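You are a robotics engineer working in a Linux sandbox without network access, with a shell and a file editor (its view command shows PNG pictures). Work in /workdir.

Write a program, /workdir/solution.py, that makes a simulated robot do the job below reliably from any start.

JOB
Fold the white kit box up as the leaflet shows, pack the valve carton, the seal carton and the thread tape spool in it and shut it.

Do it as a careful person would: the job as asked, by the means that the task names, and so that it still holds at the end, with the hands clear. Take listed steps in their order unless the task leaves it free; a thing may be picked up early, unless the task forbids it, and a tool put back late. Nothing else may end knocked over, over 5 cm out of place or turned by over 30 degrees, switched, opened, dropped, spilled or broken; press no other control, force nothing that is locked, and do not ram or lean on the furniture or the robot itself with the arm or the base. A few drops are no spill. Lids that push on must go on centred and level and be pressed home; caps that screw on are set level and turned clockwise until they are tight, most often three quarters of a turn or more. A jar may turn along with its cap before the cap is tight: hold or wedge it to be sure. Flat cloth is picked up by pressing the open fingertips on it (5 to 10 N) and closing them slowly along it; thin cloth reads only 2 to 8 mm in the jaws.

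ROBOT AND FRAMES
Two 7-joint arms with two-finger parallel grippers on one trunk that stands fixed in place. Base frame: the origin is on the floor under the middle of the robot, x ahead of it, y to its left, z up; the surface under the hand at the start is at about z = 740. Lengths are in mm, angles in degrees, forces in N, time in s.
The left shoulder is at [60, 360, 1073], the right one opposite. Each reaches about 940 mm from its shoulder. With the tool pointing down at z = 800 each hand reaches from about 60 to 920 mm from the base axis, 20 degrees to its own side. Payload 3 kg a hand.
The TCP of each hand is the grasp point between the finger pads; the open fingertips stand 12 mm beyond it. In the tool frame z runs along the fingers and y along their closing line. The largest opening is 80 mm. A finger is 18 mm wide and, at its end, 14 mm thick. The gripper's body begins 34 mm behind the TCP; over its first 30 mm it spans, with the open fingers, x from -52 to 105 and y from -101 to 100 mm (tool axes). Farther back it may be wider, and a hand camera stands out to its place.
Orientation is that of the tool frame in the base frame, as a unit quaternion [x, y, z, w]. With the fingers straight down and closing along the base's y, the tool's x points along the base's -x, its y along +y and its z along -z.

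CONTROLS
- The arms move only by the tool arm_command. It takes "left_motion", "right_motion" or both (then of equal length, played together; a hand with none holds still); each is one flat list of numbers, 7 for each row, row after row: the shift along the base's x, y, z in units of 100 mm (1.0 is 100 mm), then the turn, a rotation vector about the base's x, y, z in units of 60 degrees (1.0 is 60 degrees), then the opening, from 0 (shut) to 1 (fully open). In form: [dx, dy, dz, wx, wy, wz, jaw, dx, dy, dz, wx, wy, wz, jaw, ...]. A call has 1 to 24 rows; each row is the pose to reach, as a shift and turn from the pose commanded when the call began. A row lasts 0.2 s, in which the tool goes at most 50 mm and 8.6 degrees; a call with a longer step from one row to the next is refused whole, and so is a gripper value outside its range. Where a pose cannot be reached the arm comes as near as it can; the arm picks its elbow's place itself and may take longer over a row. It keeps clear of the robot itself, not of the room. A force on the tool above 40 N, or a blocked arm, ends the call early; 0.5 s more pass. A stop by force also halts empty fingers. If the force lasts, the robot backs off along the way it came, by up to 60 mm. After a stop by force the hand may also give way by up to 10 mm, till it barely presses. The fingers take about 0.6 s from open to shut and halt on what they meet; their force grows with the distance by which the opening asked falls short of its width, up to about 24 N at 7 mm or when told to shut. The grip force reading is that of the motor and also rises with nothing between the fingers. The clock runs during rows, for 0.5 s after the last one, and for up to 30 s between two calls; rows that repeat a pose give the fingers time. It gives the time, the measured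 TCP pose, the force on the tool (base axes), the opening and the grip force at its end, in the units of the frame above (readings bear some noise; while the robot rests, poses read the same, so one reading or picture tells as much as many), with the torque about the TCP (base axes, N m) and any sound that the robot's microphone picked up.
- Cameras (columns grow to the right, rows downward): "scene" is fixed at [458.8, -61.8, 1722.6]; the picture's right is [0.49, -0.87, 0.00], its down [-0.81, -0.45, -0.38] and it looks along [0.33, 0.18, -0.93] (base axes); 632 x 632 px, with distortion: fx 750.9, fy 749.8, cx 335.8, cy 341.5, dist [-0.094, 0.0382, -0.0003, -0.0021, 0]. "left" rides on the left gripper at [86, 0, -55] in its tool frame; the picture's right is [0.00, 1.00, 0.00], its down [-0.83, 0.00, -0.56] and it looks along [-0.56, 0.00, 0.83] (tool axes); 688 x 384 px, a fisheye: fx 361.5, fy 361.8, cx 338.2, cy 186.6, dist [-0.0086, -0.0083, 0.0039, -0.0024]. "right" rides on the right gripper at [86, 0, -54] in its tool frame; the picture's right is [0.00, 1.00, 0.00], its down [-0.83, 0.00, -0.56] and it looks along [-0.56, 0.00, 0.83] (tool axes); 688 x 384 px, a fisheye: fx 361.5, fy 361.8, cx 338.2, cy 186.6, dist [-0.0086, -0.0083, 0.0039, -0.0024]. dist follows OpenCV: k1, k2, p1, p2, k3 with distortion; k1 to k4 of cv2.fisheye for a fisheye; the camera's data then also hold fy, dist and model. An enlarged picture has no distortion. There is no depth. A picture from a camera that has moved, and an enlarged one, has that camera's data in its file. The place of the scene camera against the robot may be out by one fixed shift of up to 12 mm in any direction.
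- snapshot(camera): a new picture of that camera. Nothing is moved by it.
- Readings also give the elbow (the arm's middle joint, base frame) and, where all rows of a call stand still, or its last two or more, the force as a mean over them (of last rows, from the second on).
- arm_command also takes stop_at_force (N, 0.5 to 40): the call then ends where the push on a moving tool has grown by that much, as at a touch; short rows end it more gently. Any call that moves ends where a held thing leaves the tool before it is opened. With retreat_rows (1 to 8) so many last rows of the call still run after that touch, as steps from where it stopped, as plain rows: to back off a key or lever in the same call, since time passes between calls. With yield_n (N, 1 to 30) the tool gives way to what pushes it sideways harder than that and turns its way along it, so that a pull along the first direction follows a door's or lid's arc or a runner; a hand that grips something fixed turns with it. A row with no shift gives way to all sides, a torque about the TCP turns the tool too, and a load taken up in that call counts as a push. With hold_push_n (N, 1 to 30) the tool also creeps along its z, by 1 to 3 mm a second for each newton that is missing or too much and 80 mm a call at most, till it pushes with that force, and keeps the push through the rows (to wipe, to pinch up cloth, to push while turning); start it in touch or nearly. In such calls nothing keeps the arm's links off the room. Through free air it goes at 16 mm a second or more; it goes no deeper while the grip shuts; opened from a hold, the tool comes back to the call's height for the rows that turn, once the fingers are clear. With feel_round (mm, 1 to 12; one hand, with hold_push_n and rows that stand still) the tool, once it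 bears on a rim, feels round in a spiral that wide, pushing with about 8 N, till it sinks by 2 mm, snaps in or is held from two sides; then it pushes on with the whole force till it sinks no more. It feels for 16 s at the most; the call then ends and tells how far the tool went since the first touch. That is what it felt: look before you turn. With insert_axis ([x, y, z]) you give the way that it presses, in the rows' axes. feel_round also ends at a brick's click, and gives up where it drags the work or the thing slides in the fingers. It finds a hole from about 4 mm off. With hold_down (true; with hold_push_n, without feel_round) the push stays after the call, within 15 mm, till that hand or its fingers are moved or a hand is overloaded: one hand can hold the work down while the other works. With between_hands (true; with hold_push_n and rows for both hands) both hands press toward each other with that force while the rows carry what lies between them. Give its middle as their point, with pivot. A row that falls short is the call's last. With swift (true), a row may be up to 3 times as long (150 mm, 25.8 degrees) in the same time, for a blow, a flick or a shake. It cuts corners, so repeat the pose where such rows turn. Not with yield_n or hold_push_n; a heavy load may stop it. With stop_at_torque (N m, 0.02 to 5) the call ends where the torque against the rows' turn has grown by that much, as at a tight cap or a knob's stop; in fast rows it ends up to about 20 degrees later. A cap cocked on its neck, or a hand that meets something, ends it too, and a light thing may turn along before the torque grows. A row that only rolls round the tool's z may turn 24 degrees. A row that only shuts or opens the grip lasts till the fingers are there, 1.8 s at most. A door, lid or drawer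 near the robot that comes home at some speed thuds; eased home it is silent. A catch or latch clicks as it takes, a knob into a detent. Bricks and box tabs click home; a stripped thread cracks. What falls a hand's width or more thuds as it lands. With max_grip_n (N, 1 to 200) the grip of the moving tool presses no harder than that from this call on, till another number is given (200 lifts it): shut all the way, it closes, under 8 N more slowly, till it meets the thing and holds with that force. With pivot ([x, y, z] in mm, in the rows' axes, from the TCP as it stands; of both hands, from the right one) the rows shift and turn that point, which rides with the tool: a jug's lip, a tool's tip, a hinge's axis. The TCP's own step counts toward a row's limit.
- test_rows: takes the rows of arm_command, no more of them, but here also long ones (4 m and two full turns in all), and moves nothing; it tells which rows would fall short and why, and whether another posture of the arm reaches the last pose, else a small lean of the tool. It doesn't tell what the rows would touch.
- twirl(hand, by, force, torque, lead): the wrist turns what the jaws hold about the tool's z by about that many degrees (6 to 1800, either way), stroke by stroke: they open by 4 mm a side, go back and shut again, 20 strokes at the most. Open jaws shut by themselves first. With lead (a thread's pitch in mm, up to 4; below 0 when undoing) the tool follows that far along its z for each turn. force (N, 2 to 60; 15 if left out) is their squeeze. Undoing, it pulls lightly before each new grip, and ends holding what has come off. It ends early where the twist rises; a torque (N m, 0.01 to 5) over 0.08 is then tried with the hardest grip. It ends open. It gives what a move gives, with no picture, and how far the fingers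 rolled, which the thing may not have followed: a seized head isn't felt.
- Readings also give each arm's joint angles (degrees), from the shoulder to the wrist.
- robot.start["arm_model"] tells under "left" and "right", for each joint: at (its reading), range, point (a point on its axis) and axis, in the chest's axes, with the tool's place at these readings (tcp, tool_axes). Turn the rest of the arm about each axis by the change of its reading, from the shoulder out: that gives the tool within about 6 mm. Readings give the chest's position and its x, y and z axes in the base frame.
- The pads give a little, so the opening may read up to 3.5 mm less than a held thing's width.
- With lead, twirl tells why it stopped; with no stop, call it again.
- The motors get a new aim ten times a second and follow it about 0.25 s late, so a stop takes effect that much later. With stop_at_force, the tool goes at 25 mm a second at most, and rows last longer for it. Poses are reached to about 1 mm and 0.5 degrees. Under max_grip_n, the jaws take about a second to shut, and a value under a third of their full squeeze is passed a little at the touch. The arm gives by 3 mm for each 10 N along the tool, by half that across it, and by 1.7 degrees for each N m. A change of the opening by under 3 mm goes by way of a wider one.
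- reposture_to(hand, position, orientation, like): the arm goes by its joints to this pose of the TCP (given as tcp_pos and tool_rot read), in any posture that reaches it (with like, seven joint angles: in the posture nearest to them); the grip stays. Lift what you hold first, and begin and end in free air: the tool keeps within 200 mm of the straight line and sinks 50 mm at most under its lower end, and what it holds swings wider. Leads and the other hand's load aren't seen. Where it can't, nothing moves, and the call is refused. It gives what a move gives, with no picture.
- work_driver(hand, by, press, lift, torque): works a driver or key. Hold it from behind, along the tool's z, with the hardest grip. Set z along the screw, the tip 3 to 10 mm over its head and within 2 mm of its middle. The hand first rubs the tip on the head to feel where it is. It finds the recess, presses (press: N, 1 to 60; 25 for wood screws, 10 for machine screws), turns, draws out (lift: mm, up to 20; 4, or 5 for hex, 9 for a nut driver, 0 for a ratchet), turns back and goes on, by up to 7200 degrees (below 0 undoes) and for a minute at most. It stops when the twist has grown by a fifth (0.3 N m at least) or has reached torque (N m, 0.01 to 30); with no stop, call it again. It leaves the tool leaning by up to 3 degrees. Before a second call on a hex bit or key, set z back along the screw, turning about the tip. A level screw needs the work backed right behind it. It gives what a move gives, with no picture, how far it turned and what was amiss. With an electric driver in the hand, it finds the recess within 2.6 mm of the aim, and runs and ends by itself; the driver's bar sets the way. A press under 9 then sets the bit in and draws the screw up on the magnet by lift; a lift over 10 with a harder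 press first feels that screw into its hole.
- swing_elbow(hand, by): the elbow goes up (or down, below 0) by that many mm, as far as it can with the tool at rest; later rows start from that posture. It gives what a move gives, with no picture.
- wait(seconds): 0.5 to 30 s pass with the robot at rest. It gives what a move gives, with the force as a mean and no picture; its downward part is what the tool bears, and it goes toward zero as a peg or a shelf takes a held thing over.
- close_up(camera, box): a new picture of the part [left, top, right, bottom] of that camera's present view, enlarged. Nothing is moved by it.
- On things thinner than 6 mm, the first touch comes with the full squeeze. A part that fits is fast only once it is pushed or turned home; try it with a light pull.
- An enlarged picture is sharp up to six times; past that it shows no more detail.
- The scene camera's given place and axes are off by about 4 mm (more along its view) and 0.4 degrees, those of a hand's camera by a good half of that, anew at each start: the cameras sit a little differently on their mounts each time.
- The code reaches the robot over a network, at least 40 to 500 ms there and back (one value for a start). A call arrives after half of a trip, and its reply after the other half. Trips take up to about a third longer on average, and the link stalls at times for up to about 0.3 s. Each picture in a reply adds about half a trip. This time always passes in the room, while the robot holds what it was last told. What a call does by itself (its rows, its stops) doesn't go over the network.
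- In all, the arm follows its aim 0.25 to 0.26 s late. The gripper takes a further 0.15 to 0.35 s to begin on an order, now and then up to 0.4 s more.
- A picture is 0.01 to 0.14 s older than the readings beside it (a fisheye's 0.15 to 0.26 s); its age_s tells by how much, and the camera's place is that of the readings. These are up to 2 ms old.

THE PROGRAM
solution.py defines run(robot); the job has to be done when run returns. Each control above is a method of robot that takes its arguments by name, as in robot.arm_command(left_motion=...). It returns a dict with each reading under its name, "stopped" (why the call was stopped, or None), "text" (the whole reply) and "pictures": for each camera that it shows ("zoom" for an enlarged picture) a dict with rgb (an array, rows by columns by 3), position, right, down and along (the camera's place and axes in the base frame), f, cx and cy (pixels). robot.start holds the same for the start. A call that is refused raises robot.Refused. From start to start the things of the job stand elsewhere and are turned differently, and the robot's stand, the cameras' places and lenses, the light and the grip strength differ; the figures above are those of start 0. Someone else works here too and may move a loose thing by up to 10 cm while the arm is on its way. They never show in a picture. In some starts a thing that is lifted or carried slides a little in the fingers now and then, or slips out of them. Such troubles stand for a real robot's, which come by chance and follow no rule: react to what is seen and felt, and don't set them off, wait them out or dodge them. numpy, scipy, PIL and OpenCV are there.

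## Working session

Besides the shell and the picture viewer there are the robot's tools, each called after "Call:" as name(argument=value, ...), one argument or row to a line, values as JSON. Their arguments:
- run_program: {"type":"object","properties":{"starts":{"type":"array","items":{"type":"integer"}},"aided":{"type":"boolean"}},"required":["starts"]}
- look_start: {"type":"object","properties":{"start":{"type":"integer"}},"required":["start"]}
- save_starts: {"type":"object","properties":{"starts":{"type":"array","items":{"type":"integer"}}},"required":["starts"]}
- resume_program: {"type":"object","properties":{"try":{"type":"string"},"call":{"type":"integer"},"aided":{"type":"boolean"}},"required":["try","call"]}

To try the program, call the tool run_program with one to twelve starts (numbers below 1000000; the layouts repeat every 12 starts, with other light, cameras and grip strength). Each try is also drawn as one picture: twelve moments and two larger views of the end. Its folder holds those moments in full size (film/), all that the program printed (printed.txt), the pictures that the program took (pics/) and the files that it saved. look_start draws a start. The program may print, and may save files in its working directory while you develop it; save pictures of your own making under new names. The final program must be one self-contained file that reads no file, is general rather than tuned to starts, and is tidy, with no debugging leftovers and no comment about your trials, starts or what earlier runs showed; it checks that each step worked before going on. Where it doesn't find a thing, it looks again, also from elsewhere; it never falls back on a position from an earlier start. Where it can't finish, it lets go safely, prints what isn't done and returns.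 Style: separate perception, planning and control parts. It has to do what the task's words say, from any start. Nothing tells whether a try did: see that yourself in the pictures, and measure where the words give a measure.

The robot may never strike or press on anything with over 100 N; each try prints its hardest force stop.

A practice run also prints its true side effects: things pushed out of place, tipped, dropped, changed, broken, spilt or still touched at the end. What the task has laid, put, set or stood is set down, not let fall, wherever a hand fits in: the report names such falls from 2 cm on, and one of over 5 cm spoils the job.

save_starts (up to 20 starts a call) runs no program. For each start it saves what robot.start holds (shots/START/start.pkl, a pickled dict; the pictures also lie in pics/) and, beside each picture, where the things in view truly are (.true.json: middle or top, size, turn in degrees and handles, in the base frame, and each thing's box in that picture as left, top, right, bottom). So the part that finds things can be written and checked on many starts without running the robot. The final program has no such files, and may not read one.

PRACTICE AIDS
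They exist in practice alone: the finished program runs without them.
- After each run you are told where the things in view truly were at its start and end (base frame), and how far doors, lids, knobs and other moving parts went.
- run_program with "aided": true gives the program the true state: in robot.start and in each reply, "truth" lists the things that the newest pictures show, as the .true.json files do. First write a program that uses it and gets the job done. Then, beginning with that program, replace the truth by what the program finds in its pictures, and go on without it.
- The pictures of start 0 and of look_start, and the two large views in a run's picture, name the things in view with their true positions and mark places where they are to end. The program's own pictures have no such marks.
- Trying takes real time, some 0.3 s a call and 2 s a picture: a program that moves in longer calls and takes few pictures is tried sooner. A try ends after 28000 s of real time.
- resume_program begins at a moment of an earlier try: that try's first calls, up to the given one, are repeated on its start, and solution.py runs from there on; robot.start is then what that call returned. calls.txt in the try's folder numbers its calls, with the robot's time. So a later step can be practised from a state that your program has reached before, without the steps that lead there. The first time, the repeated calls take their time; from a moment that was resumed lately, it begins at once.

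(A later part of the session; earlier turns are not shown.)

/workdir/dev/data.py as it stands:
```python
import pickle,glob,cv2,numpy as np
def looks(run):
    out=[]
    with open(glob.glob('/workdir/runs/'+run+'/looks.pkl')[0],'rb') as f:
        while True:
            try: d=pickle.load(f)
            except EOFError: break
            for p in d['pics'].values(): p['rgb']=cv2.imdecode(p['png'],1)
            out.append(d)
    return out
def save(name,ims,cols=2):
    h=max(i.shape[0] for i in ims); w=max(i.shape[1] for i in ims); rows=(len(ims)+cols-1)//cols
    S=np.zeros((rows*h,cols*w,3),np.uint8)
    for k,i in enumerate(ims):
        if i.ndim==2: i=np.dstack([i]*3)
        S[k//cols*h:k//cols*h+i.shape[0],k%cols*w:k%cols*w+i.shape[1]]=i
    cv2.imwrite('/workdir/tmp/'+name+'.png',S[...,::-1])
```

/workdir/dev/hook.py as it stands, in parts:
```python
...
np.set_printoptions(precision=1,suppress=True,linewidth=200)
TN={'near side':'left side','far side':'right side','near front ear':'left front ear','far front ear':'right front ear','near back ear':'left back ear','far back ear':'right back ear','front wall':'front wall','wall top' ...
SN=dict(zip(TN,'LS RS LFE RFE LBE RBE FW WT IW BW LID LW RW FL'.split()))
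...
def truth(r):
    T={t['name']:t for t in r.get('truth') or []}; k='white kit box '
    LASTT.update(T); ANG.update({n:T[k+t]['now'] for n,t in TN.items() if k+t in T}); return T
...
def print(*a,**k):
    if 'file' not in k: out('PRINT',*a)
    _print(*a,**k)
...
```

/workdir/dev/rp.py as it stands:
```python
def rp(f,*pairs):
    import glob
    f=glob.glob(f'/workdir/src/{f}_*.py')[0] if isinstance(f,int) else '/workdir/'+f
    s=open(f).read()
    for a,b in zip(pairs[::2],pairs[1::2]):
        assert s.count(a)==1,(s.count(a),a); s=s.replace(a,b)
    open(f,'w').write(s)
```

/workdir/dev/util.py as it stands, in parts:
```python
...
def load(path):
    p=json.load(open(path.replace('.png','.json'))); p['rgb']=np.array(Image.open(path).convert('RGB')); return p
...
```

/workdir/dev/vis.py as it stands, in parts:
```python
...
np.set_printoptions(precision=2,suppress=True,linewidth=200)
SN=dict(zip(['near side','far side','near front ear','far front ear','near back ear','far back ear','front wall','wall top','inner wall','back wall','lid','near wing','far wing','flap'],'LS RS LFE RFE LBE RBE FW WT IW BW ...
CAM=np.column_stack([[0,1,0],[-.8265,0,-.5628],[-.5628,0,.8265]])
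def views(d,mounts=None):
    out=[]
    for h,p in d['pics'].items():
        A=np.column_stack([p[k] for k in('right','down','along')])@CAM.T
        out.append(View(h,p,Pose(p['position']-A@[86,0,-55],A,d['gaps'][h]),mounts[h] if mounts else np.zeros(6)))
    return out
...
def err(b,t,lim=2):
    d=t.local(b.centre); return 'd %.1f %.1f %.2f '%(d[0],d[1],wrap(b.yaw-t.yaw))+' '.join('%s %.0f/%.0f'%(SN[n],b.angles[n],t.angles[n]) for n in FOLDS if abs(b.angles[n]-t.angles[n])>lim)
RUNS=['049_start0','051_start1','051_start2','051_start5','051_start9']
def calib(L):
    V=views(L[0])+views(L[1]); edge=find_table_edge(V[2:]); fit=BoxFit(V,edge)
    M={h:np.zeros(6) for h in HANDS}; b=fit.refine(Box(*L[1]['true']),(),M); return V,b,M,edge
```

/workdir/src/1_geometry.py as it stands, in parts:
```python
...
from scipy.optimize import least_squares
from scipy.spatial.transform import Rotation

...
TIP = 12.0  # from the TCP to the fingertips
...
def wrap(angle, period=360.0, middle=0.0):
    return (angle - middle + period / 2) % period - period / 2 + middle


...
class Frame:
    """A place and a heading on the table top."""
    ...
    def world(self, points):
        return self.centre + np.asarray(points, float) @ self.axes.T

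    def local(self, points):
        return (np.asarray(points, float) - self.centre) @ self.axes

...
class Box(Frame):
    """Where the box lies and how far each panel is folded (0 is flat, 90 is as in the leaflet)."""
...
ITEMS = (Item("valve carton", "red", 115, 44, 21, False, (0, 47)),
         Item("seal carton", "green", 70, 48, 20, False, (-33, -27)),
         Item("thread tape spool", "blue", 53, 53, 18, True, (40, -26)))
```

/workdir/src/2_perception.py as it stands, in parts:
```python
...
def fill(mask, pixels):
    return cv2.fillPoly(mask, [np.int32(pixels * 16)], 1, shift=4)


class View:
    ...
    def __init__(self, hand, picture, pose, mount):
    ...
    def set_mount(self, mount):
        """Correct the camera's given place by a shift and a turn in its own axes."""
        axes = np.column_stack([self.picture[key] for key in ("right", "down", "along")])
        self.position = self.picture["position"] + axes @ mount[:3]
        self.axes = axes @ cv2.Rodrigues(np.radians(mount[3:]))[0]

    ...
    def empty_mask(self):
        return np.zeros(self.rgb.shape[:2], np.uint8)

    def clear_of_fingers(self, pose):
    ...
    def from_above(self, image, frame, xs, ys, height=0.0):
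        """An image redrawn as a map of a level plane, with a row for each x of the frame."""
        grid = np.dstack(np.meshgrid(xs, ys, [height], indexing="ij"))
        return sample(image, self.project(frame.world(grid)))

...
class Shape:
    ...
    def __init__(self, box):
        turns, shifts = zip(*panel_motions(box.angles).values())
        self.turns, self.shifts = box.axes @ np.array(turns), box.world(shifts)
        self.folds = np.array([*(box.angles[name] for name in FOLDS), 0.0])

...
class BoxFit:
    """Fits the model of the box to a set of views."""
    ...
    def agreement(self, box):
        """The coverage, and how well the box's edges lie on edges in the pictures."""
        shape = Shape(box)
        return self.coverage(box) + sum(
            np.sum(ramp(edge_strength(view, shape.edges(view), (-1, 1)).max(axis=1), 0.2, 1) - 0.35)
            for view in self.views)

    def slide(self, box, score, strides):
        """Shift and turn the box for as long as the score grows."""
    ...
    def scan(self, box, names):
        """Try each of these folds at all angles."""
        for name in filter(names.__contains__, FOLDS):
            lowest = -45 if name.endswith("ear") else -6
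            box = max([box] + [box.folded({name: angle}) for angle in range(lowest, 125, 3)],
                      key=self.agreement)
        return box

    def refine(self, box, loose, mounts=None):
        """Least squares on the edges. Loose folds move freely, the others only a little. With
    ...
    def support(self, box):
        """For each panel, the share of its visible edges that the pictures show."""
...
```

View /workdir/tmp/a.png

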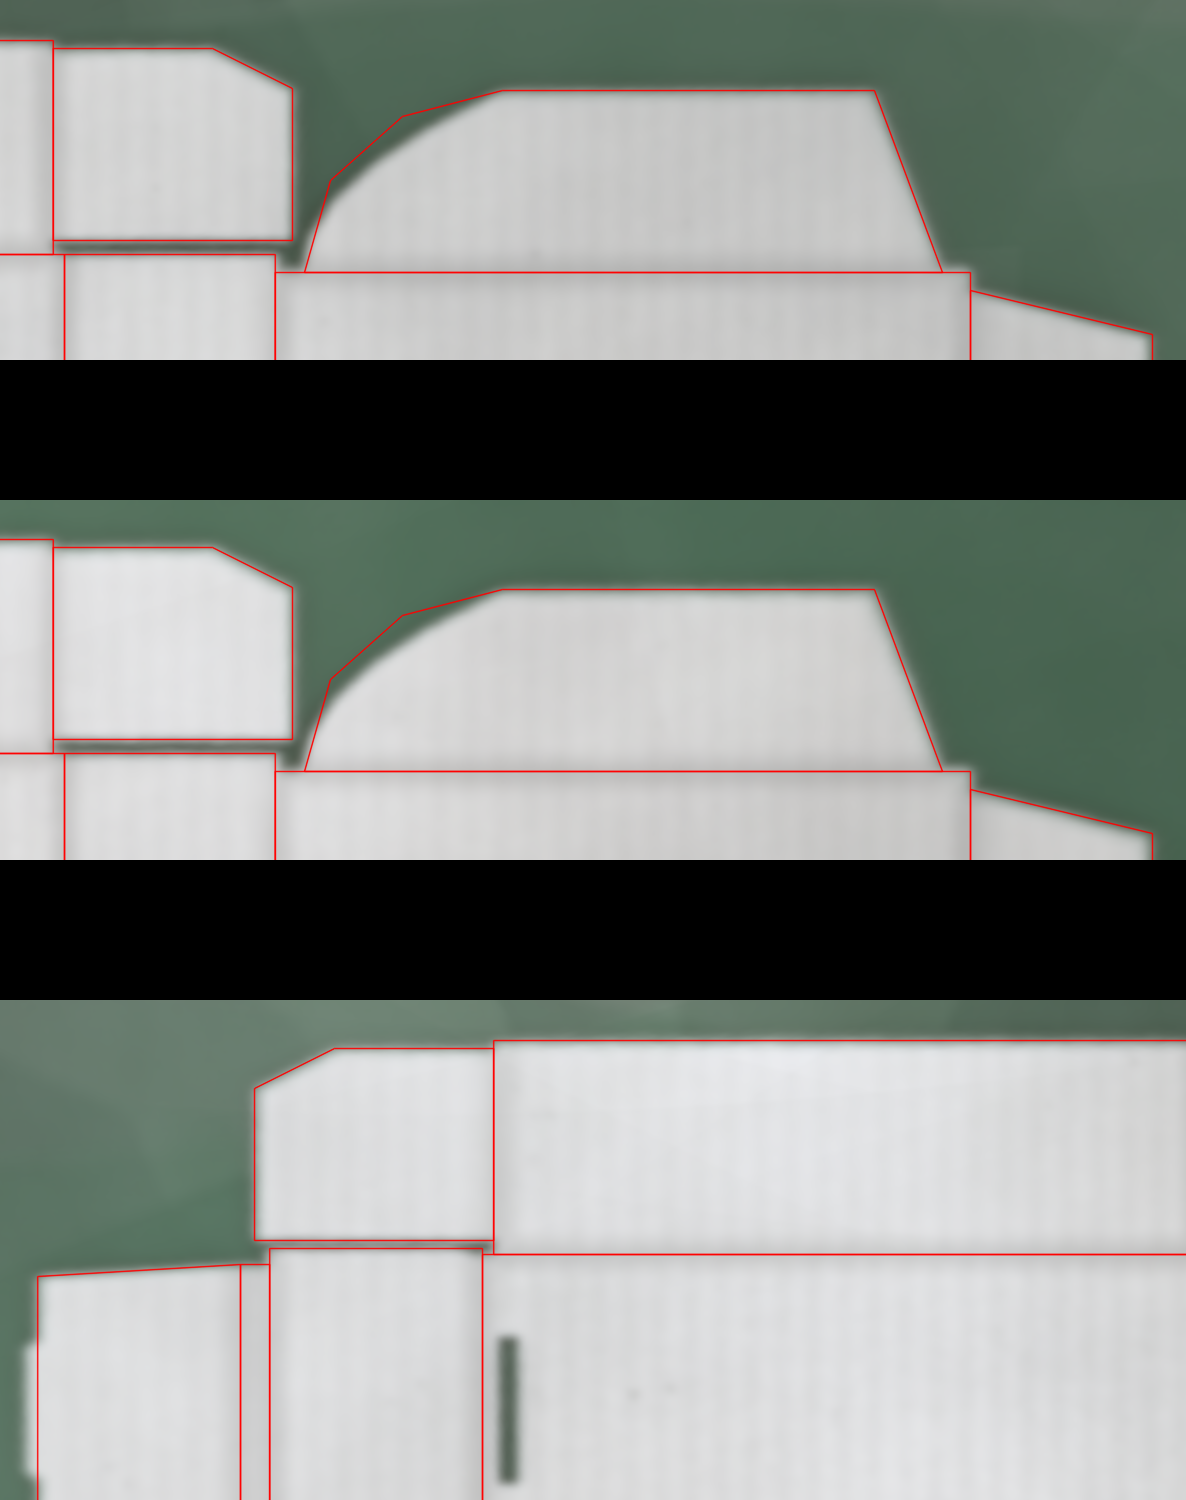

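```bash
cd /workdir && ./P - <<'E'
from rp import rp
rp(1,'[(82, 151.5), (105, 158), (121, 176), (127.5, 201), (127.5, 294), (82, 311)]','[(82, 150.5), (100, 159), (116, 178), (127.5, 202), (127.5, 294), (82, 312)]')
rp(2,'for x in (-15, 15) for y, z in (\n                (inner, TIP + 2), (inner + 22, TIP + 2), (inner, -20), (inner + 45, -45))','for x in (-14, 9) for y, z in (\n                (inner, TIP), (inner + 19, TIP), (inner, -20), (inner + 60, -40))','reach) ** 2) ** 0.35','reach) ** 2) ** 0.5','pose.gap / 2 - 3','pose.gap / 2 - 2')
E
cat > tmp/t3.py <<'E'
from vis import *
import sys
for r in sys.argv[1:] or RUNS:
    L=looks(r); V,b,M,edge=calib(L); print(r,err(b,Box(*L[1]['true'])))
    for i,d in enumerate(L):
        if d['kind']!='look': continue
        t0=time.time(); V=views(d,M); fit=BoxFit(V,edge); T=Box(*d['true']); b=Box(*d['expected']); loose=d['touched']
        b=fit.slide(b,fit.coverage,(8,4,2)); b=fit.refine(b,loose); b=fit.scan(b,loose); b=fit.refine(b,loose)
        print(' ',i,err(b,T),'sup %.2f'%fit.support(b),'agr %.0f %.0f'%(fit.agreement(b),fit.agreement(T)),'t %.1f'%(time.time()-t0))
E
./P tmp/t3.py 049_start0 051_start5
```

```text
049_start0 d -0.0 -1.3 -0.14 
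  2 d 0.0 -1.3 -0.12 LS 4/0 LFE -2/0 LBE -2/0 sup 0.99 agr 3189 3182 t 0.4
  3 d 0.3 -1.7 -0.10  sup 0.99 agr 2994 2979 t 0.4
  4 d -0.1 -1.5 -0.15  sup 0.99 agr 3009 2998 t 0.6
  5 d 0.3 -1.1 -0.10 WT 2/0 IW 2/0 RS 23/25 LFE 3/0 sup 0.99 agr 3041 3036 t 0.6
  6 d -0.7 -1.6 -0.19  sup 0.93 agr 3020 3008 t 1.5
  7 d -0.3 -1.3 -0.11  sup 0.91 agr 2962 2951 t 0.6
  8 d -0.1 -1.2 -0.08  sup 0.90 agr 2986 2976 t 0.6
  9 d -0.3 -1.3 -0.12  sup 0.91 agr 3064 3041 t 0.6
  10 d -1.3 -1.4 -0.09 IW 112/102 RS 88/90 RFE 86/90 LFE 86/90 sup 0.90 agr 2657 2624 t 1.5
  11 d -0.3 -0.8 -0.16 LW -2/0 sup 0.91 agr 2578 2562 t 0.7
  12 d -0.6 -1.3 -0.12  sup 0.93 agr 2592 2576 t 0.6
  13 d -0.5 -1.4 -0.19  sup 0.92 agr 3122 3083 t 0.6
  14 d -0.6 -1.7 -0.08 WT 79/81 FL 4/0 sup 0.93 agr 3254 3218 t 0.6
  15 d 0.1 -1.3 -0.17 WT 78/81 RW 52/49 sup 0.93 agr 3278 3257 t 0.6
  16 d -0.1 -1.6 -0.17  sup 0.94 agr 3160 3116 t 0.6
  21 d -0.1 -1.6 -0.17 WT 79/81 sup 0.93 agr 3122 3091 t 0.5
  25 d -0.3 -1.3 -0.15 WT 79/81 sup 0.94 agr 3020 2991 t 0.5
  28 d -0.1 -1.4 -0.12  sup 0.94 agr 3008 2973 t 0.5
  32 d -0.4 -1.3 -0.11 WT 79/81 sup 0.94 agr 2951 2918 t 0.5
  33 d -0.2 -1.4 -0.10  sup 0.94 agr 2959 2920 t 0.5
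  34 d -0.2 -1.3 -0.11  sup 0.94 agr 2972 2931 t 0.5
  35 d -0.4 -1.4 -0.14 RW 51/49 sup 0.94 agr 2949 2911 t 0.5
051_start5 d -0.2 -0.8 -0.26 
  2 d 0.0 -1.3 -0.17 LS 5/0 LFE -3/0 sup 0.99 agr 3077 3083 t 0.4
  3 d 0.0 -1.2 -0.20  sup 0.98 agr 2895 2898 t 0.4
  4 d -0.1 -1.0 -0.18 RS 24/27 sup 0.98 agr 2895 2901 t 0.5
  5 d -0.1 -1.4 -0.15  sup 0.99 agr 2971 2974 t 0.5
  6 d -0.6 -1.7 -0.14 LW 2/0 sup 0.94 agr 2940 2942 t 1.3
  7 d -1.0 -1.1 -0.22 RFE 88/85 sup 0.93 agr 2878 2878 t 0.5
  8 d -0.5 -1.0 -0.30  sup 0.93 agr 2911 2913 t 0.5
  9 d -0.7 -0.8 -0.28 FL -2/0 sup 0.91 agr 3008 3005 t 0.5
  10 d -0.9 -1.9 -0.12 FW 92/90 WT 73/80 IW 114/99 LW 2/0 sup 0.90 agr 2612 2598 t 1.3
  11 d -0.7 0.4 -0.39 WT 78/80 IW 101/99 FL -3/0 sup 0.91 agr 2498 2508 t 0.6
  12 d -1.0 -1.1 -0.26 WT 77/80 sup 0.93 agr 2489 2487 t 0.6
  13 d -1.4 -1.2 -0.22 WT 75/81 IW 102/98 sup 0.91 agr 2980 2977 t 0.6
  14 d -1.2 -1.5 -0.24 WT 77/81 FL 3/0 RW 47/44 LW 3/0 sup 0.92 agr 3139 3135 t 0.6
  15 d -0.8 -1.0 -0.31 WT 77/81 IW 100/98 sup 0.92 agr 3189 3195 t 0.6
  16 d -1.0 -1.1 -0.37 WT 77/81 sup 0.92 agr 3060 3049 t 0.6
  20 d -0.8 -1.2 -0.36 WT 78/81 sup 0.93 agr 3073 3071 t 0.5
  24 d -0.8 -1.1 -0.41 WT 77/81 IW 100/98 RW 46/44 sup 0.93 agr 2978 2977 t 0.5
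  28 d -1.1 -1.4 -0.37 WT 76/81 IW 101/98 RW 47/44 sup 0.94 agr 2918 2922 t 0.5
  29 d -0.5 0.7 -0.34 FL 73/67 RW 60/87 RBE 99/90 LBE 86/90 sup 0.87 agr 1791 1755 t 1.3
  30 d 0.2 0.6 -0.28 WT 79/81 FL 79/90 RS 92/89 sup 0.92 agr 1498 1514 t 0.8
  31 d 0.7 0.9 -0.22 WT 79/81 RS 92/89 sup 0.92 agr 1845 1892 t 0.5
```

```bash
cd /workdir && cat > tmp/t4.py <<'E'
from vis import *
import json,collections
D=collections.defaultdict(list)
Ts=[]
for s in range(12):
    T=json.load(open(glob.glob(f'shots/{s}/pics/*scene.true.json')[0])); T=T if isinstance(T,list) else T.get('things',T); Ts.append({t['name']:t for t in T})
for r in RUNS: Ts+=[d['truth'] for d in looks(r)[2:4]]
k='white kit box '
for T in Ts:
    if k+'lid flap' not in T or k+'inner wall' not in T: continue
    d=np.subtract(T[k+'lid flap']['pivot'],T[k+'inner wall']['pivot']); F=Frame(T['white kit box']['centre'],np.degrees(np.arctan2(-d[0],d[1])))
    for n,t in T.items():
        if 'pivot' in t: D[n].append(F.local(t['pivot']))
for n,v in D.items(): print(n[14:],np.mean(v,0),len(v))
print({a:b for a,b in Ts[0][k+'lid flap'].items()})
E
./P tmp/t4.py
```

```text
left back ear [-113.83   88.1     1.83] 12
back wall [-0.11 91.65  1.67] 12
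left lid wing [-82.05 231.41   1.  ] 12
lid [ -0.21 144.65   1.  ] 12
left side [-86.62   0.04   1.78] 9
left front ear [-113.84  -88.13    1.91] 11
right back ear [113.28  88.21   1.  ] 2
inner wall [  -0.11 -151.33    1.83] 12
right lid wing [ 81.75 231.31   1.  ] 9
wall top [  -0.04 -144.65    1.  ] 12
lid flap [ -0.11 317.6    1.08] 12
right side [86.05 -0.12  1.  ] 1
front wall [  0.1  -91.56   1.9 ] 10
right front ear [113.9  -87.91   2.  ] 6
{'name': 'white kit box lid flap', 'centre': [679.0, 471.0, 741.0], 'handles': [[678.0, 486.0, 741.0]], 'moves': 'turns', 'axis': [1.0, 0.07, 0.0], 'pivot': [681.0, 449.0, 741.0], 'now': -0.0, 'shut_open': [90.0, 0.0]}
```

```bash
cd /workdir && cat > tmp/t5.py <<'E'
from vis import *
ims=[]; full=[]
for r in RUNS[:4]:
    L=looks(r); V,b,M,edge=calib(L)
    for it in ITEMS:
        c=[d for d in L if d['kind']=='check' and d['item']==it.name]; d=c[-2]; v=views(d,M)[0]; t=d['truth'][it.name]
        im=np.uint8(np.clip(v.from_above(v.rgb,Frame(t['centre'],t['yaw']+90),np.arange(-35,35,1/3),np.arange(-70,70,1/3),it.height)*220,0,255)).copy()
        for x in range(0,420,30): im[:8,x]=255
        for y in range(15,210,30): im[y,:8]=255
        ims.append(im)
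        if r==RUNS[1]:
            for d in c[-2:]:
                v=views(d,M)[0]; im=v.picture['rgb'].copy(); im[v.clear<.5]//=2; full.append(im)
save('a',ims,3); save('b',full,2)
E
./P tmp/t5.py
```

```text
(no output)
```

View /workdir/tmp/a.png

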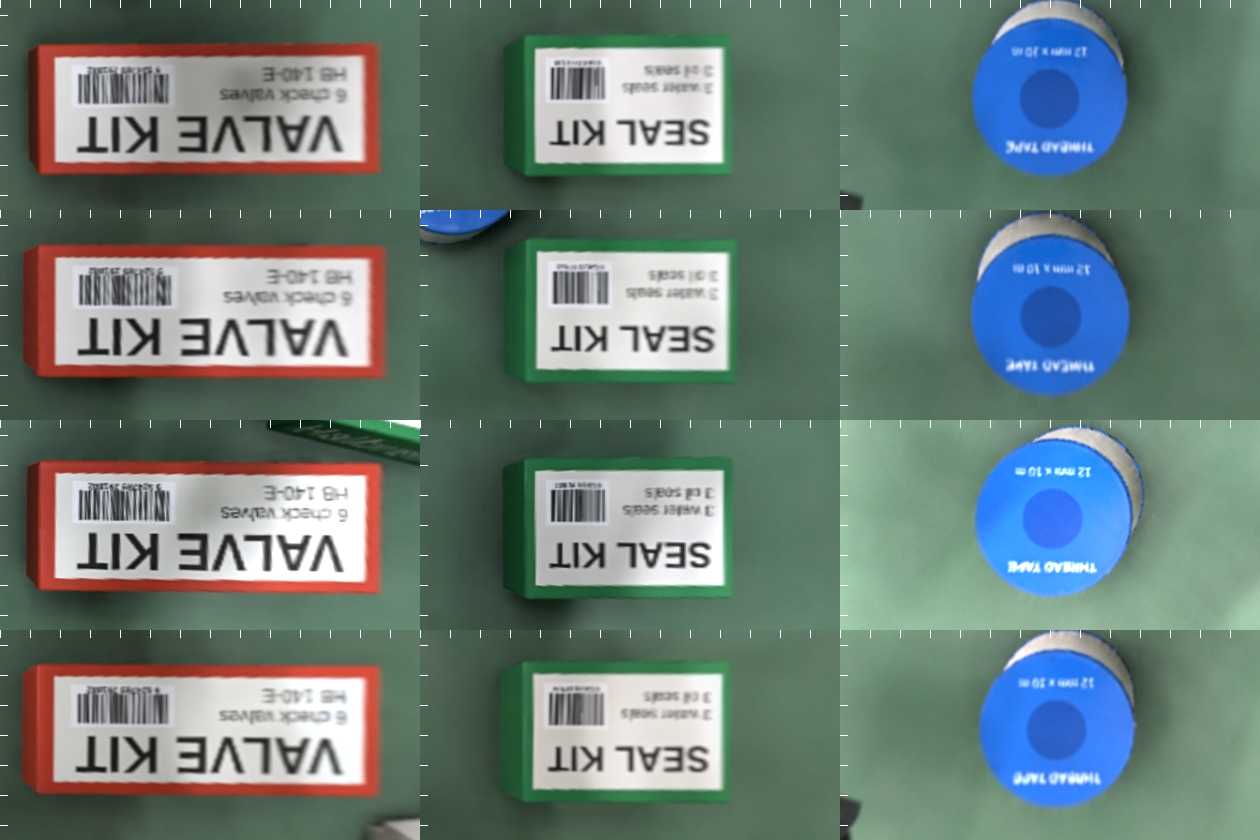

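View /workdir/tmp/b.png

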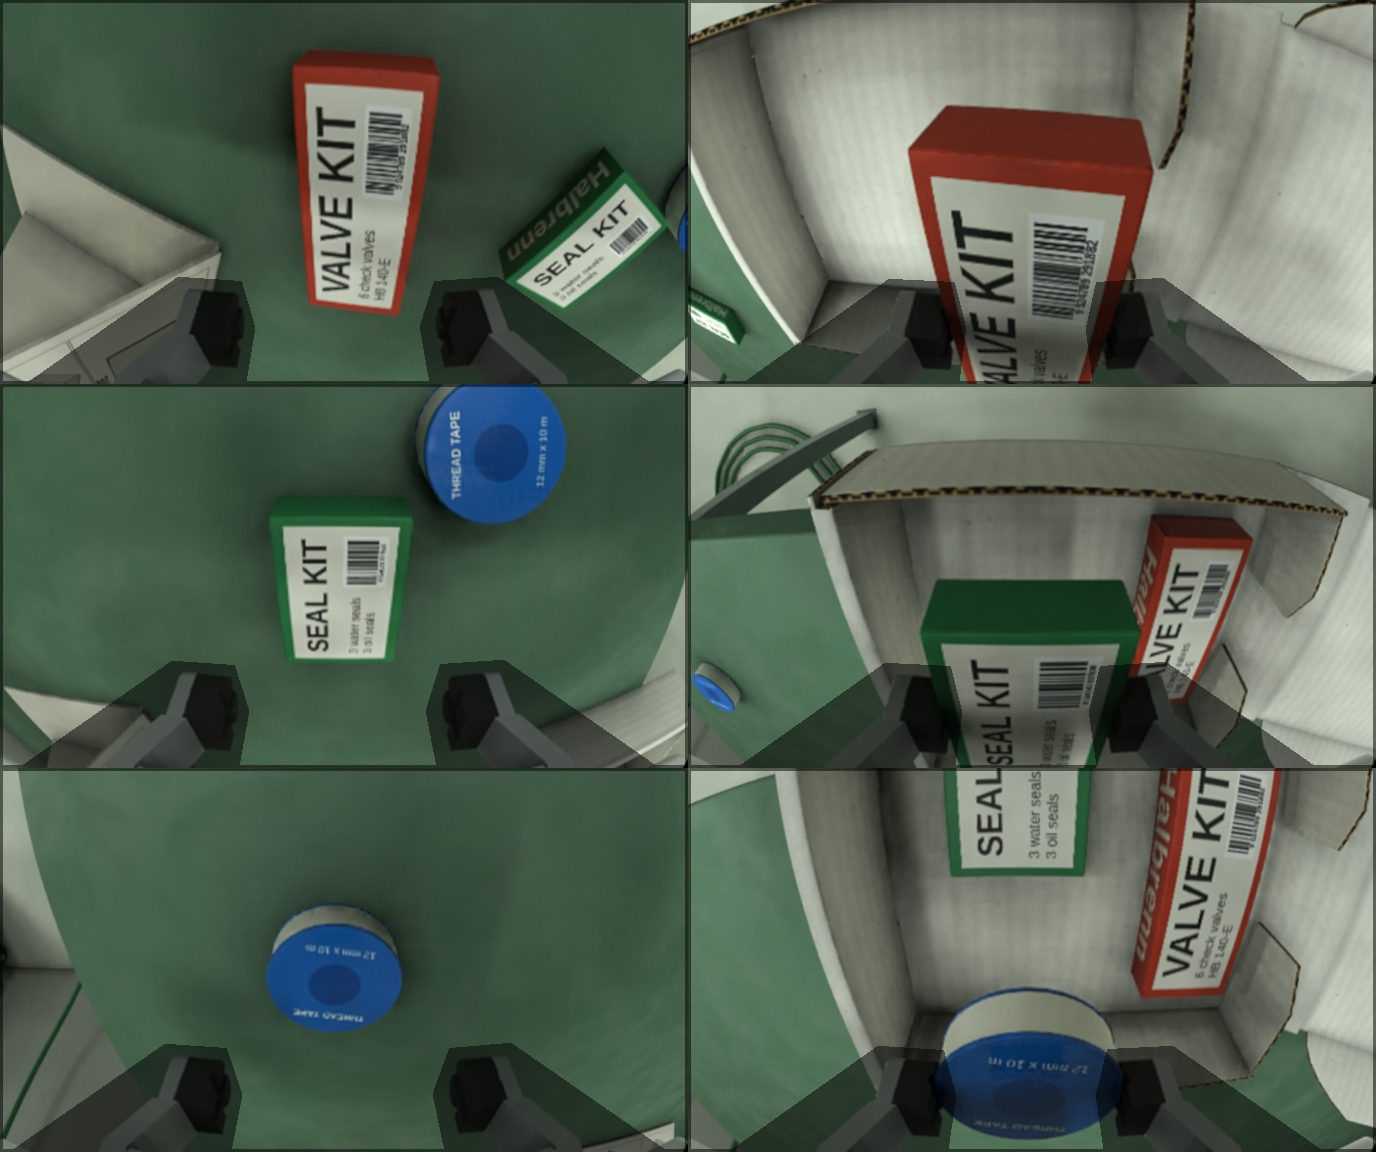

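```bash
cd /workdir && ./P - <<'E'
from rp import rp
rp(2,'''    def __init__(self, hand, picture, pose, mount):
        self.hand, self.picture = hand, picture
        self.set_mount(mount)
        self.rgb = self.white_balanced(np.asarray(picture["rgb"], np.float32))
        self.clear = self.clear_of_fingers(pose)
        red, green, blue = cv2.split(cv2.GaussianBlur(self.rgb, (0, 0), 0.8))
''','''    def __init__(self, hand, picture, pose, mount, tint):
        self.hand, self.picture = hand, picture
        self.set_mount(mount)
        balanced = np.minimum(picture["rgb"] / tint, 255 / tint.max()) / 220
        self.rgb = cv2.GaussianBlur(np.float32(balanced), (0, 0), 0.8)
        self.clear = self.clear_of_fingers(pose)
        red, green, blue = cv2.split(self.rgb)
''','''    @staticmethod
    def white_balanced(rgb):
        """The picture scaled so that well lit card is 1 in each colour."""
        pixels = cv2.blur(rgb, (3, 3))[::3, ::3].reshape(-1, 3)
        pale = pixels[(pixels.max(axis=1) < 245) & (pixels @ [1, -1.72, 1] > 0)]
        level = pale.min(axis=1)
        white = np.median(pale[level >= np.percentile(level, 80)], axis=0)
        return np.minimum(rgb / white, 255 / white.max())
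''','''    def coloured(self, colour):
        red, green, blue = cv2.split(self.rgb)
        excess = {"red": red - 1.6 * np.maximum(green, blue),
                  "green": green - np.maximum(1.55 * red, 1.3 * blue),
                  "blue": blue - 1.08 * np.maximum(red, green)}[colour]
        return np.uint8(excess * self.clear > 0.025)
''','class View:','''def find_tint(picture):
    """A camera's colour cast, from the palest parts of a picture with white card in it."""
    pixels = cv2.blur(np.float32(picture["rgb"]), (3, 3)).reshape(-1, 3)
    pale = pixels[(pixels.max(axis=1) < 245) & (pixels @ [1, -1.72, 1] > 0)]
    level = pale.min(axis=1)
    white = np.median(pale[level >= np.percentile(level, 80)], axis=0)
    return white / white[1]


class View:''')
open('src/2_perception.py','a').write('''

Sighting = namedtuple("Sighting", "item place misfit")


def sight_item(item, view, edge):
    """Where a thing lies on the table, from the outline of its colour. Its footprint is where
    both its top and its underside fall within that outline. The sighting holds the thing's
    sizes as it lies, which may be on its side, and by how much the footprint differs from them."""
    xs, ys = np.arange(-70.0, 500), np.arange(-520.0, 300)
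    patches = view.coloured(item.colour)
    if item.round:
        patches = cv2.morphologyEx(patches, cv2.MORPH_OPEN, np.ones((5, 5)))
    count, labels = cv2.connectedComponents(cv2.dilate(patches, np.ones((9, 9))))
    ways = [item] if item.round else [item, item._replace(width=item.height, height=item.width)]
    sightings = []
    for label in range(1, count):
        pixels = cv2.findNonZero(patches * (labels == label))
        if len(pixels) < 60:
            continue
        outline = np.float32(fill(view.empty_mask(), cv2.convexHull(pixels)))
        for lying in ways:
            footprint = np.all([view.from_above(outline, edge, xs, ys, height) > 0.5
                                for height in (lying.height, 0)[:2 - item.round]], axis=0)
            if footprint.sum() > 300:
                (x, y), (length, width), yaw = cv2.minAreaRect(np.argwhere(footprint))
                if length < width:
                    length, width, yaw = width, length, yaw + 90
                place = Frame(edge.world([xs[0] + x, ys[0] + y, 0]), (edge.yaw + yaw) * (not item.round))
                misfit = abs(length - lying.length) + abs(width - lying.width) + 3 * (lying != item)
                sightings.append(Sighting(lying, place, misfit))
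    return min((seen for seen in sightings if seen.misfit < item.length), key=lambda seen: seen.misfit, default=None)
''')
rp('dev/vis.py','mounts[h] if mounts else np.zeros(6))','mounts[h] if mounts else np.zeros(6),TINT[h])','def calib(L):\n','TINT={}\ndef calib(L):\n    TINT.update({h:find_tint(p) for h,p in L[0]["pics"].items()})\n')
E
cat > tmp/t6.py <<'E'
from vis import *
import sys
ims=[]
for r in sys.argv[1:] or RUNS[:4]:
    L=looks(r); V,b,M,edge=calib(L); print(r); on=False
    for i,d in enumerate(L):
        on|=d['kind']=='find'
        if not (on or i<1): continue
        for v in views(d,M):
            s=''; t0=time.time()
            for it in ITEMS:
                g=sight_item(it,v,edge); t=d['truth'].get(it.name)
                s+=' | '+('%-24s'%('-' if g is None else '? m%.0f'%g.misfit if t is None else '%.0f,%.0f,%.0f m%.0f%s z%d'%(*(g.place.centre-t['centre'])[:2],0 if it.round else wrap(g.place.yaw-t['yaw'],180),g.misfit,'S'*(g.item!=it),t['centre'][2]-750)))
            print(i,d['kind'][:5],v.hand[0],s)
E
./P tmp/t6.py 051_start1 051_start5
```

```text
051_start1
0 surve l  | -9,-1,-11 m5 z0          | -9,16,-35 m14 z0         | -2,-0,0 m7 z-1          
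0 surve r  | -0,-2,-1 m1 z0           | -0,-2,0 m3 z0            | -2,-0,0 m4 z-1          
18 find r  | -0,-1,0 m2 z0            | 1,-2,-1 m3 z0            | -1,-1,0 m4 z-1          
19 find r  | -0,-2,-0 m3 z0           | 2,-1,1 m3 z0             | -0,-1,0 m2 z-1          
20 check r  | -1,0,-0 m2 z0            | -3,1,-1 m2 z0            | -                       
21 check r  | 13,2,90 m58 z70          | -5,22,-46 m34 z0         | -                       
22 look l  | 3,-2,-1 m2 z3            | -9,15,-34 m14 z0         | 1,4,0 m16 z-1           
22 look r  | 2,2,0 m2 z3              | -3,-1,3 m9 z0            | -2,-1,0 m6 z-1          
23 find r  | 24,-9,22 m33 z3          | 2,-1,1 m4 z0             | -1,0,0 m3 z-1           
24 check r  | -                        | -1,1,-0 m1 z0            | -2,3,0 m5 z-1           
25 check r  | -6,2,-1 m19 z3           | 20,1,-90 m28S z69        | -2,-1,0 m10 z-1         
26 look l  | 3,-2,-1 m3 z3            | -9,9,29 m27 z3           | 0,3,0 m15 z-1           
26 look r  | 2,3,-1 m2 z3             | 0,3,0 m16 z3             | -2,-1,0 m6 z-1          
27 find r  | 15,-10,21 m18 z3         | 317,-465,-30 m59S z3     | -1,-1,0 m4 z-1          
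28 check r  | -                        | -                        | -0,0,0 m2 z-1           
29 check r  | 7,3,-0 m10 z3            | 17,0,-90 m34 z3          | -                       
30 look l  | 3,-2,-1 m4 z3            | -7,8,30 m19 z3           | 1,-3,0 m5 z2            
30 look r  | 2,3,0 m2 z3              | -7,-11,-33 m18 z3        | 1,1,0 m6 z2             
31 look l  | -                        | -                        | -                       
31 look r  | -                        | -20,-16,-35 m62 z3       | -                       
32 look l  | -                        | -                        | -                       
32 look r  | -                        | -                        | -                       
33 look l  | -                        | -                        | -                       
33 look r  | -                        | -                        | -                       
051_start5
0 surve l  | -16,9,-21 m9 z0          | -10,14,-36 m16 z0        | -1,5,0 m8 z-1           
0 surve r  | -1,-0,-0 m3 z0           | 0,-0,-0 m3 z0            | -2,2,0 m3 z-1           
17 find r  | -0,-1,-0 m3 z0           | 1,-0,-1 m2 z0            | -1,1,0 m2 z-1           
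18 check r  | -2,-0,-0 m1 z0           | -1,0,0 m1 z0             | -                       
19 check r  | 11,2,-90 m63 z69         | -2,32,-64 m48 z0         | -                       
20 look l  | 2,-3,-1 m4 z3            | -6,19,-35 m30 z0         | -                       
20 look r  | 2,2,1 m1 z3              | -13,9,-29 m20 z0         | -3,1,0 m5 z-1           
21 find r  | 19,-12,23 m23 z3         | 1,-0,-1 m3 z0            | -2,1,0 m2 z-1           
22 check r  | -                        | -1,-1,-0 m1 z0           | -1,5,0 m11 z-1          
23 check r  | -6,2,1 m15 z3            | 17,1,-90 m19S z69        | 10,18,0 m44 z-1         
24 look l  | 2,-2,0 m3 z3             | -                        | -                       
24 look r  | 2,2,1 m3 z3              | -10,-10,-34 m18 z3       | -2,2,0 m2 z-1           
25 find r  | 20,5,-1 m41 z3           | -                        | -2,1,0 m2 z-1           
26 check r  | -                        | -                        | -3,1,0 m2 z-1           
27 check r  | 9,2,-1 m16 z3            | 16,2,89 m36 z3           | -                       
28 look l  | 1,-3,-1 m5 z3            | -                        | 1,-3,0 m6 z2            
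28 look r  | 1,3,0 m2 z3              | -8,-10,-33 m19 z3        | 1,2,0 m4 z2             
29 look l  | -                        | -                        | -                       
29 look r  | -                        | -11,-18,-31 m59 z3       | -                       
30 look l  | -                        | -                        | -                       
30 look r  | -                        | -                        | -                       
31 look l  | -                        | -                        | -                       
31 look r  | -                        | -                        | -                       
```

```bash
cd /workdir && ./P - <<'E'
s=open('src/2_perception.py').read()
s=s[:s.index('Sighting = namedtuple')]+'''Sighting = namedtuple("Sighting", "item place misfit")


def patches(mask, bridge):
    """The pixels of each sizeable patch of a mask, with gaps of this many pixels bridged."""
    count, labels = cv2.connectedComponents(cv2.dilate(mask, np.ones((bridge, bridge))))
    sizes = np.bincount(labels[mask > 0], minlength=count)
    return [cv2.findNonZero(mask * (labels == label)) for label in np.flatnonzero(sizes > 50)]


def item_outlines(item, view):
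    """The outlines of the patches of a thing's colour, each with the white label that it frames."""
    coloured = view.coloured(item.colour)
    if item.round:
        return patches(cv2.morphologyEx(coloured, cv2.MORPH_OPEN, np.ones((5, 5))), 9)
    labels = patches(cv2.dilate(cv2.erode(np.uint8(view.white > 0.5), None), None), 1)
    outlines = []
    for patch in patches(coloured, 9):
        middle, radius = cv2.minEnclosingCircle(patch)
        framed = [label for label in labels
                  if np.linalg.norm(label - middle, axis=2).max() < 2.5 * radius
                  and KDTree(label[:, 0]).count_neighbors(KDTree(patch[:, 0]), 5) > 3 * radius]
        outlines.append(np.vstack([patch, *framed]))
    return outlines


def sight_item(item, view, edge):
    """Where a thing lies on the table: its footprint is where both its top and its underside fall
    within its outline. The sighting holds the thing's sizes as it lies, which may be on its side,
    and by how much the footprint differs from them."""
    xs, ys = np.arange(-70.0, 500), np.arange(-520.0, 300)
    ways = [item] if item.round else [item, item._replace(width=item.height, height=item.width)]
    sightings = []
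    for pixels in item_outlines(item, view):
        outline = np.float32(fill(view.empty_mask(), cv2.convexHull(pixels)))
        for lying in ways:
            heights = [lying.height] if item.round else [lying.height, 0]
            footprint = np.argwhere(np.all([view.from_above(outline, edge, xs, ys, height) > 0.5
                                            for height in heights], axis=0))
            if len(footprint) < 300:
                continue
            (x, y), sides, yaw = cv2.minAreaRect(footprint)
            yaw = 0 if item.round else edge.yaw + yaw + 90 * (sides[0] < sides[1])
            misfit = abs(max(sides) - lying.length) + abs(min(sides) - lying.width)
            sightings.append(Sighting(lying, Frame(edge.world([xs[0] + x, ys[0] + y, 0]), yaw),
                                      misfit + 3 * (lying != item)))
    return min(sightings, key=lambda seen: seen.misfit, default=None)
'''
open('src/2_perception.py','w').write(s)
from rp import rp
rp(1,'from scipy.spatial.transform','from scipy.spatial import KDTree\nfrom scipy.spatial.transform')
E
./P tmp/t6.py 051_start5 051_start2 | grep -v "| -  *| -  *| -  *$"
```

```text
051_start5
0 surve l  | -1,-5,0 m14 z0           | -1,-2,-0 m5 z0           | -1,5,0 m8 z-1           
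0 surve r  | 1,-1,-0 m9 z0            | 0,-0,-0 m3 z0            | -2,2,0 m3 z-1           
17 find r  | 2,-1,0 m9 z0             | 1,-0,-1 m2 z0            | -1,1,0 m2 z-1           
18 check r  | -2,1,-0 m2 z0            | -1,0,0 m1 z0             | -                       
19 check r  | 50,2,-1 m111S z69        | -2,8,0 m17 z0            | -                       
20 look l  | 2,-3,-1 m4 z3            | -1,-2,0 m5 z0            | -                       
20 look r  | 2,2,1 m1 z3              | -1,-0,0 m4 z0            | -3,1,0 m5 z-1           
21 find r  | 19,-12,23 m23 z3         | 1,-0,-1 m3 z0            | -2,1,0 m2 z-1           
22 check r  | -                        | -1,-1,-0 m1 z0           | -1,5,0 m11 z-1          
23 check r  | -6,2,1 m15 z3            | 64,1,-1 m95S z69         | 10,18,0 m44 z-1         
24 look l  | 2,-2,0 m3 z3             | 2,-5,-1 m18 z3           | -                       
24 look r  | 2,2,1 m3 z3              | 1,3,-1 m15 z3            | -2,2,0 m2 z-1           
25 find r  | 20,5,-1 m41 z3           | 327,-478,-1 m25S z3      | -2,1,0 m2 z-1           
26 check r  | -                        | 143,-477,-1 m10S z3      | -3,1,0 m2 z-1           
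27 check r  | 9,2,-1 m16 z3            | 16,2,89 m36 z3           | 96,2,0 m104 z70         
28 look l  | 1,-3,-1 m5 z3            | 2,-5,-1 m18 z3           | 1,-3,0 m6 z2            
28 look r  | 1,3,0 m2 z3              | 2,3,-1 m13 z3            | 1,2,0 m4 z2             
29 look r  | -                        | -11,-18,-31 m59 z3       | -                       
051_start2
0 surve l  | 1,-6,-1 m11 z0           | 0,-1,-1 m2 z0            | -1,-1,0 m6 z-1          
0 surve r  | 1,-3,-0 m7 z0            | 0,-1,-0 m2 z0            | -1,-0,0 m2 z-1          
18 find r  | 1,-3,-0 m7 z0            | 0,-0,1 m4 z0             | -2,-1,0 m1 z-1          
19 find r  | 1,-3,-0 m6 z0            | 0,-1,1 m3 z0             | -1,-1,0 m0 z-1          
20 check r  | 0,1,-0 m1 z0             | 10,4,3 m19 z0            | 1,-13,0 m28 z-1         
21 check r  | 50,4,0 m117S z69         | -2,-1,-2 m2 z0           | -                       
22 look l  | 2,-3,-0 m3 z3            | 0,-2,-1 m1 z0            | 6,8,0 m28 z-1           
22 look r  | 2,1,-0 m2 z3             | 0,-1,1 m3 z0             | -2,-1,0 m4 z-1          
23 find r  | 1,2,-0 m1 z3             | 0,-1,0 m3 z0             | -1,-2,0 m1 z-1          
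24 check r  | -                        | 1,0,0 m2 z0              | 2,-1,0 m1 z-1           
25 check r  | -9,2,1 m21 z3            | -63,-143,-71 m74 z69     | -1,4,0 m16 z-1          
26 look l  | 2,-3,-0 m2 z3            | 2,-5,0 m14 z3            | 7,9,0 m28 z-1           
26 look r  | 2,1,0 m2 z3              | 1,2,0 m9 z3              | -2,-1,0 m4 z-1          
27 find r  | 17,-13,23 m23 z3         | 334,-494,-1 m22S z3      | -2,-1,0 m0 z-1          
28 check r  | -                        | 184,-491,0 m23S z3       | -3,-1,0 m3 z-1          
29 check r  | 5,0,0 m10 z3             | 15,-0,-90 m34 z3         | 93,-0,0 m99 z67         
30 look l  | 3,-3,-1 m2 z3            | 3,-5,-1 m13 z3           | 2,-4,0 m6 z2            
30 look r  | 2,1,0 m1 z3              | 1,2,0 m8 z3              | 1,-0,0 m3 z2            
31 look l  | -                        | 472,-413,-2 m68 z3       | -                       
31 look r  | -                        | -41,-348,-50 m20S z3     | -                       
32 look r  | -                        | -44,-348,-49 m21S z3     | -                       
33 look r  | -                        | -90,-322,89 m41 z3       | -                       
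```

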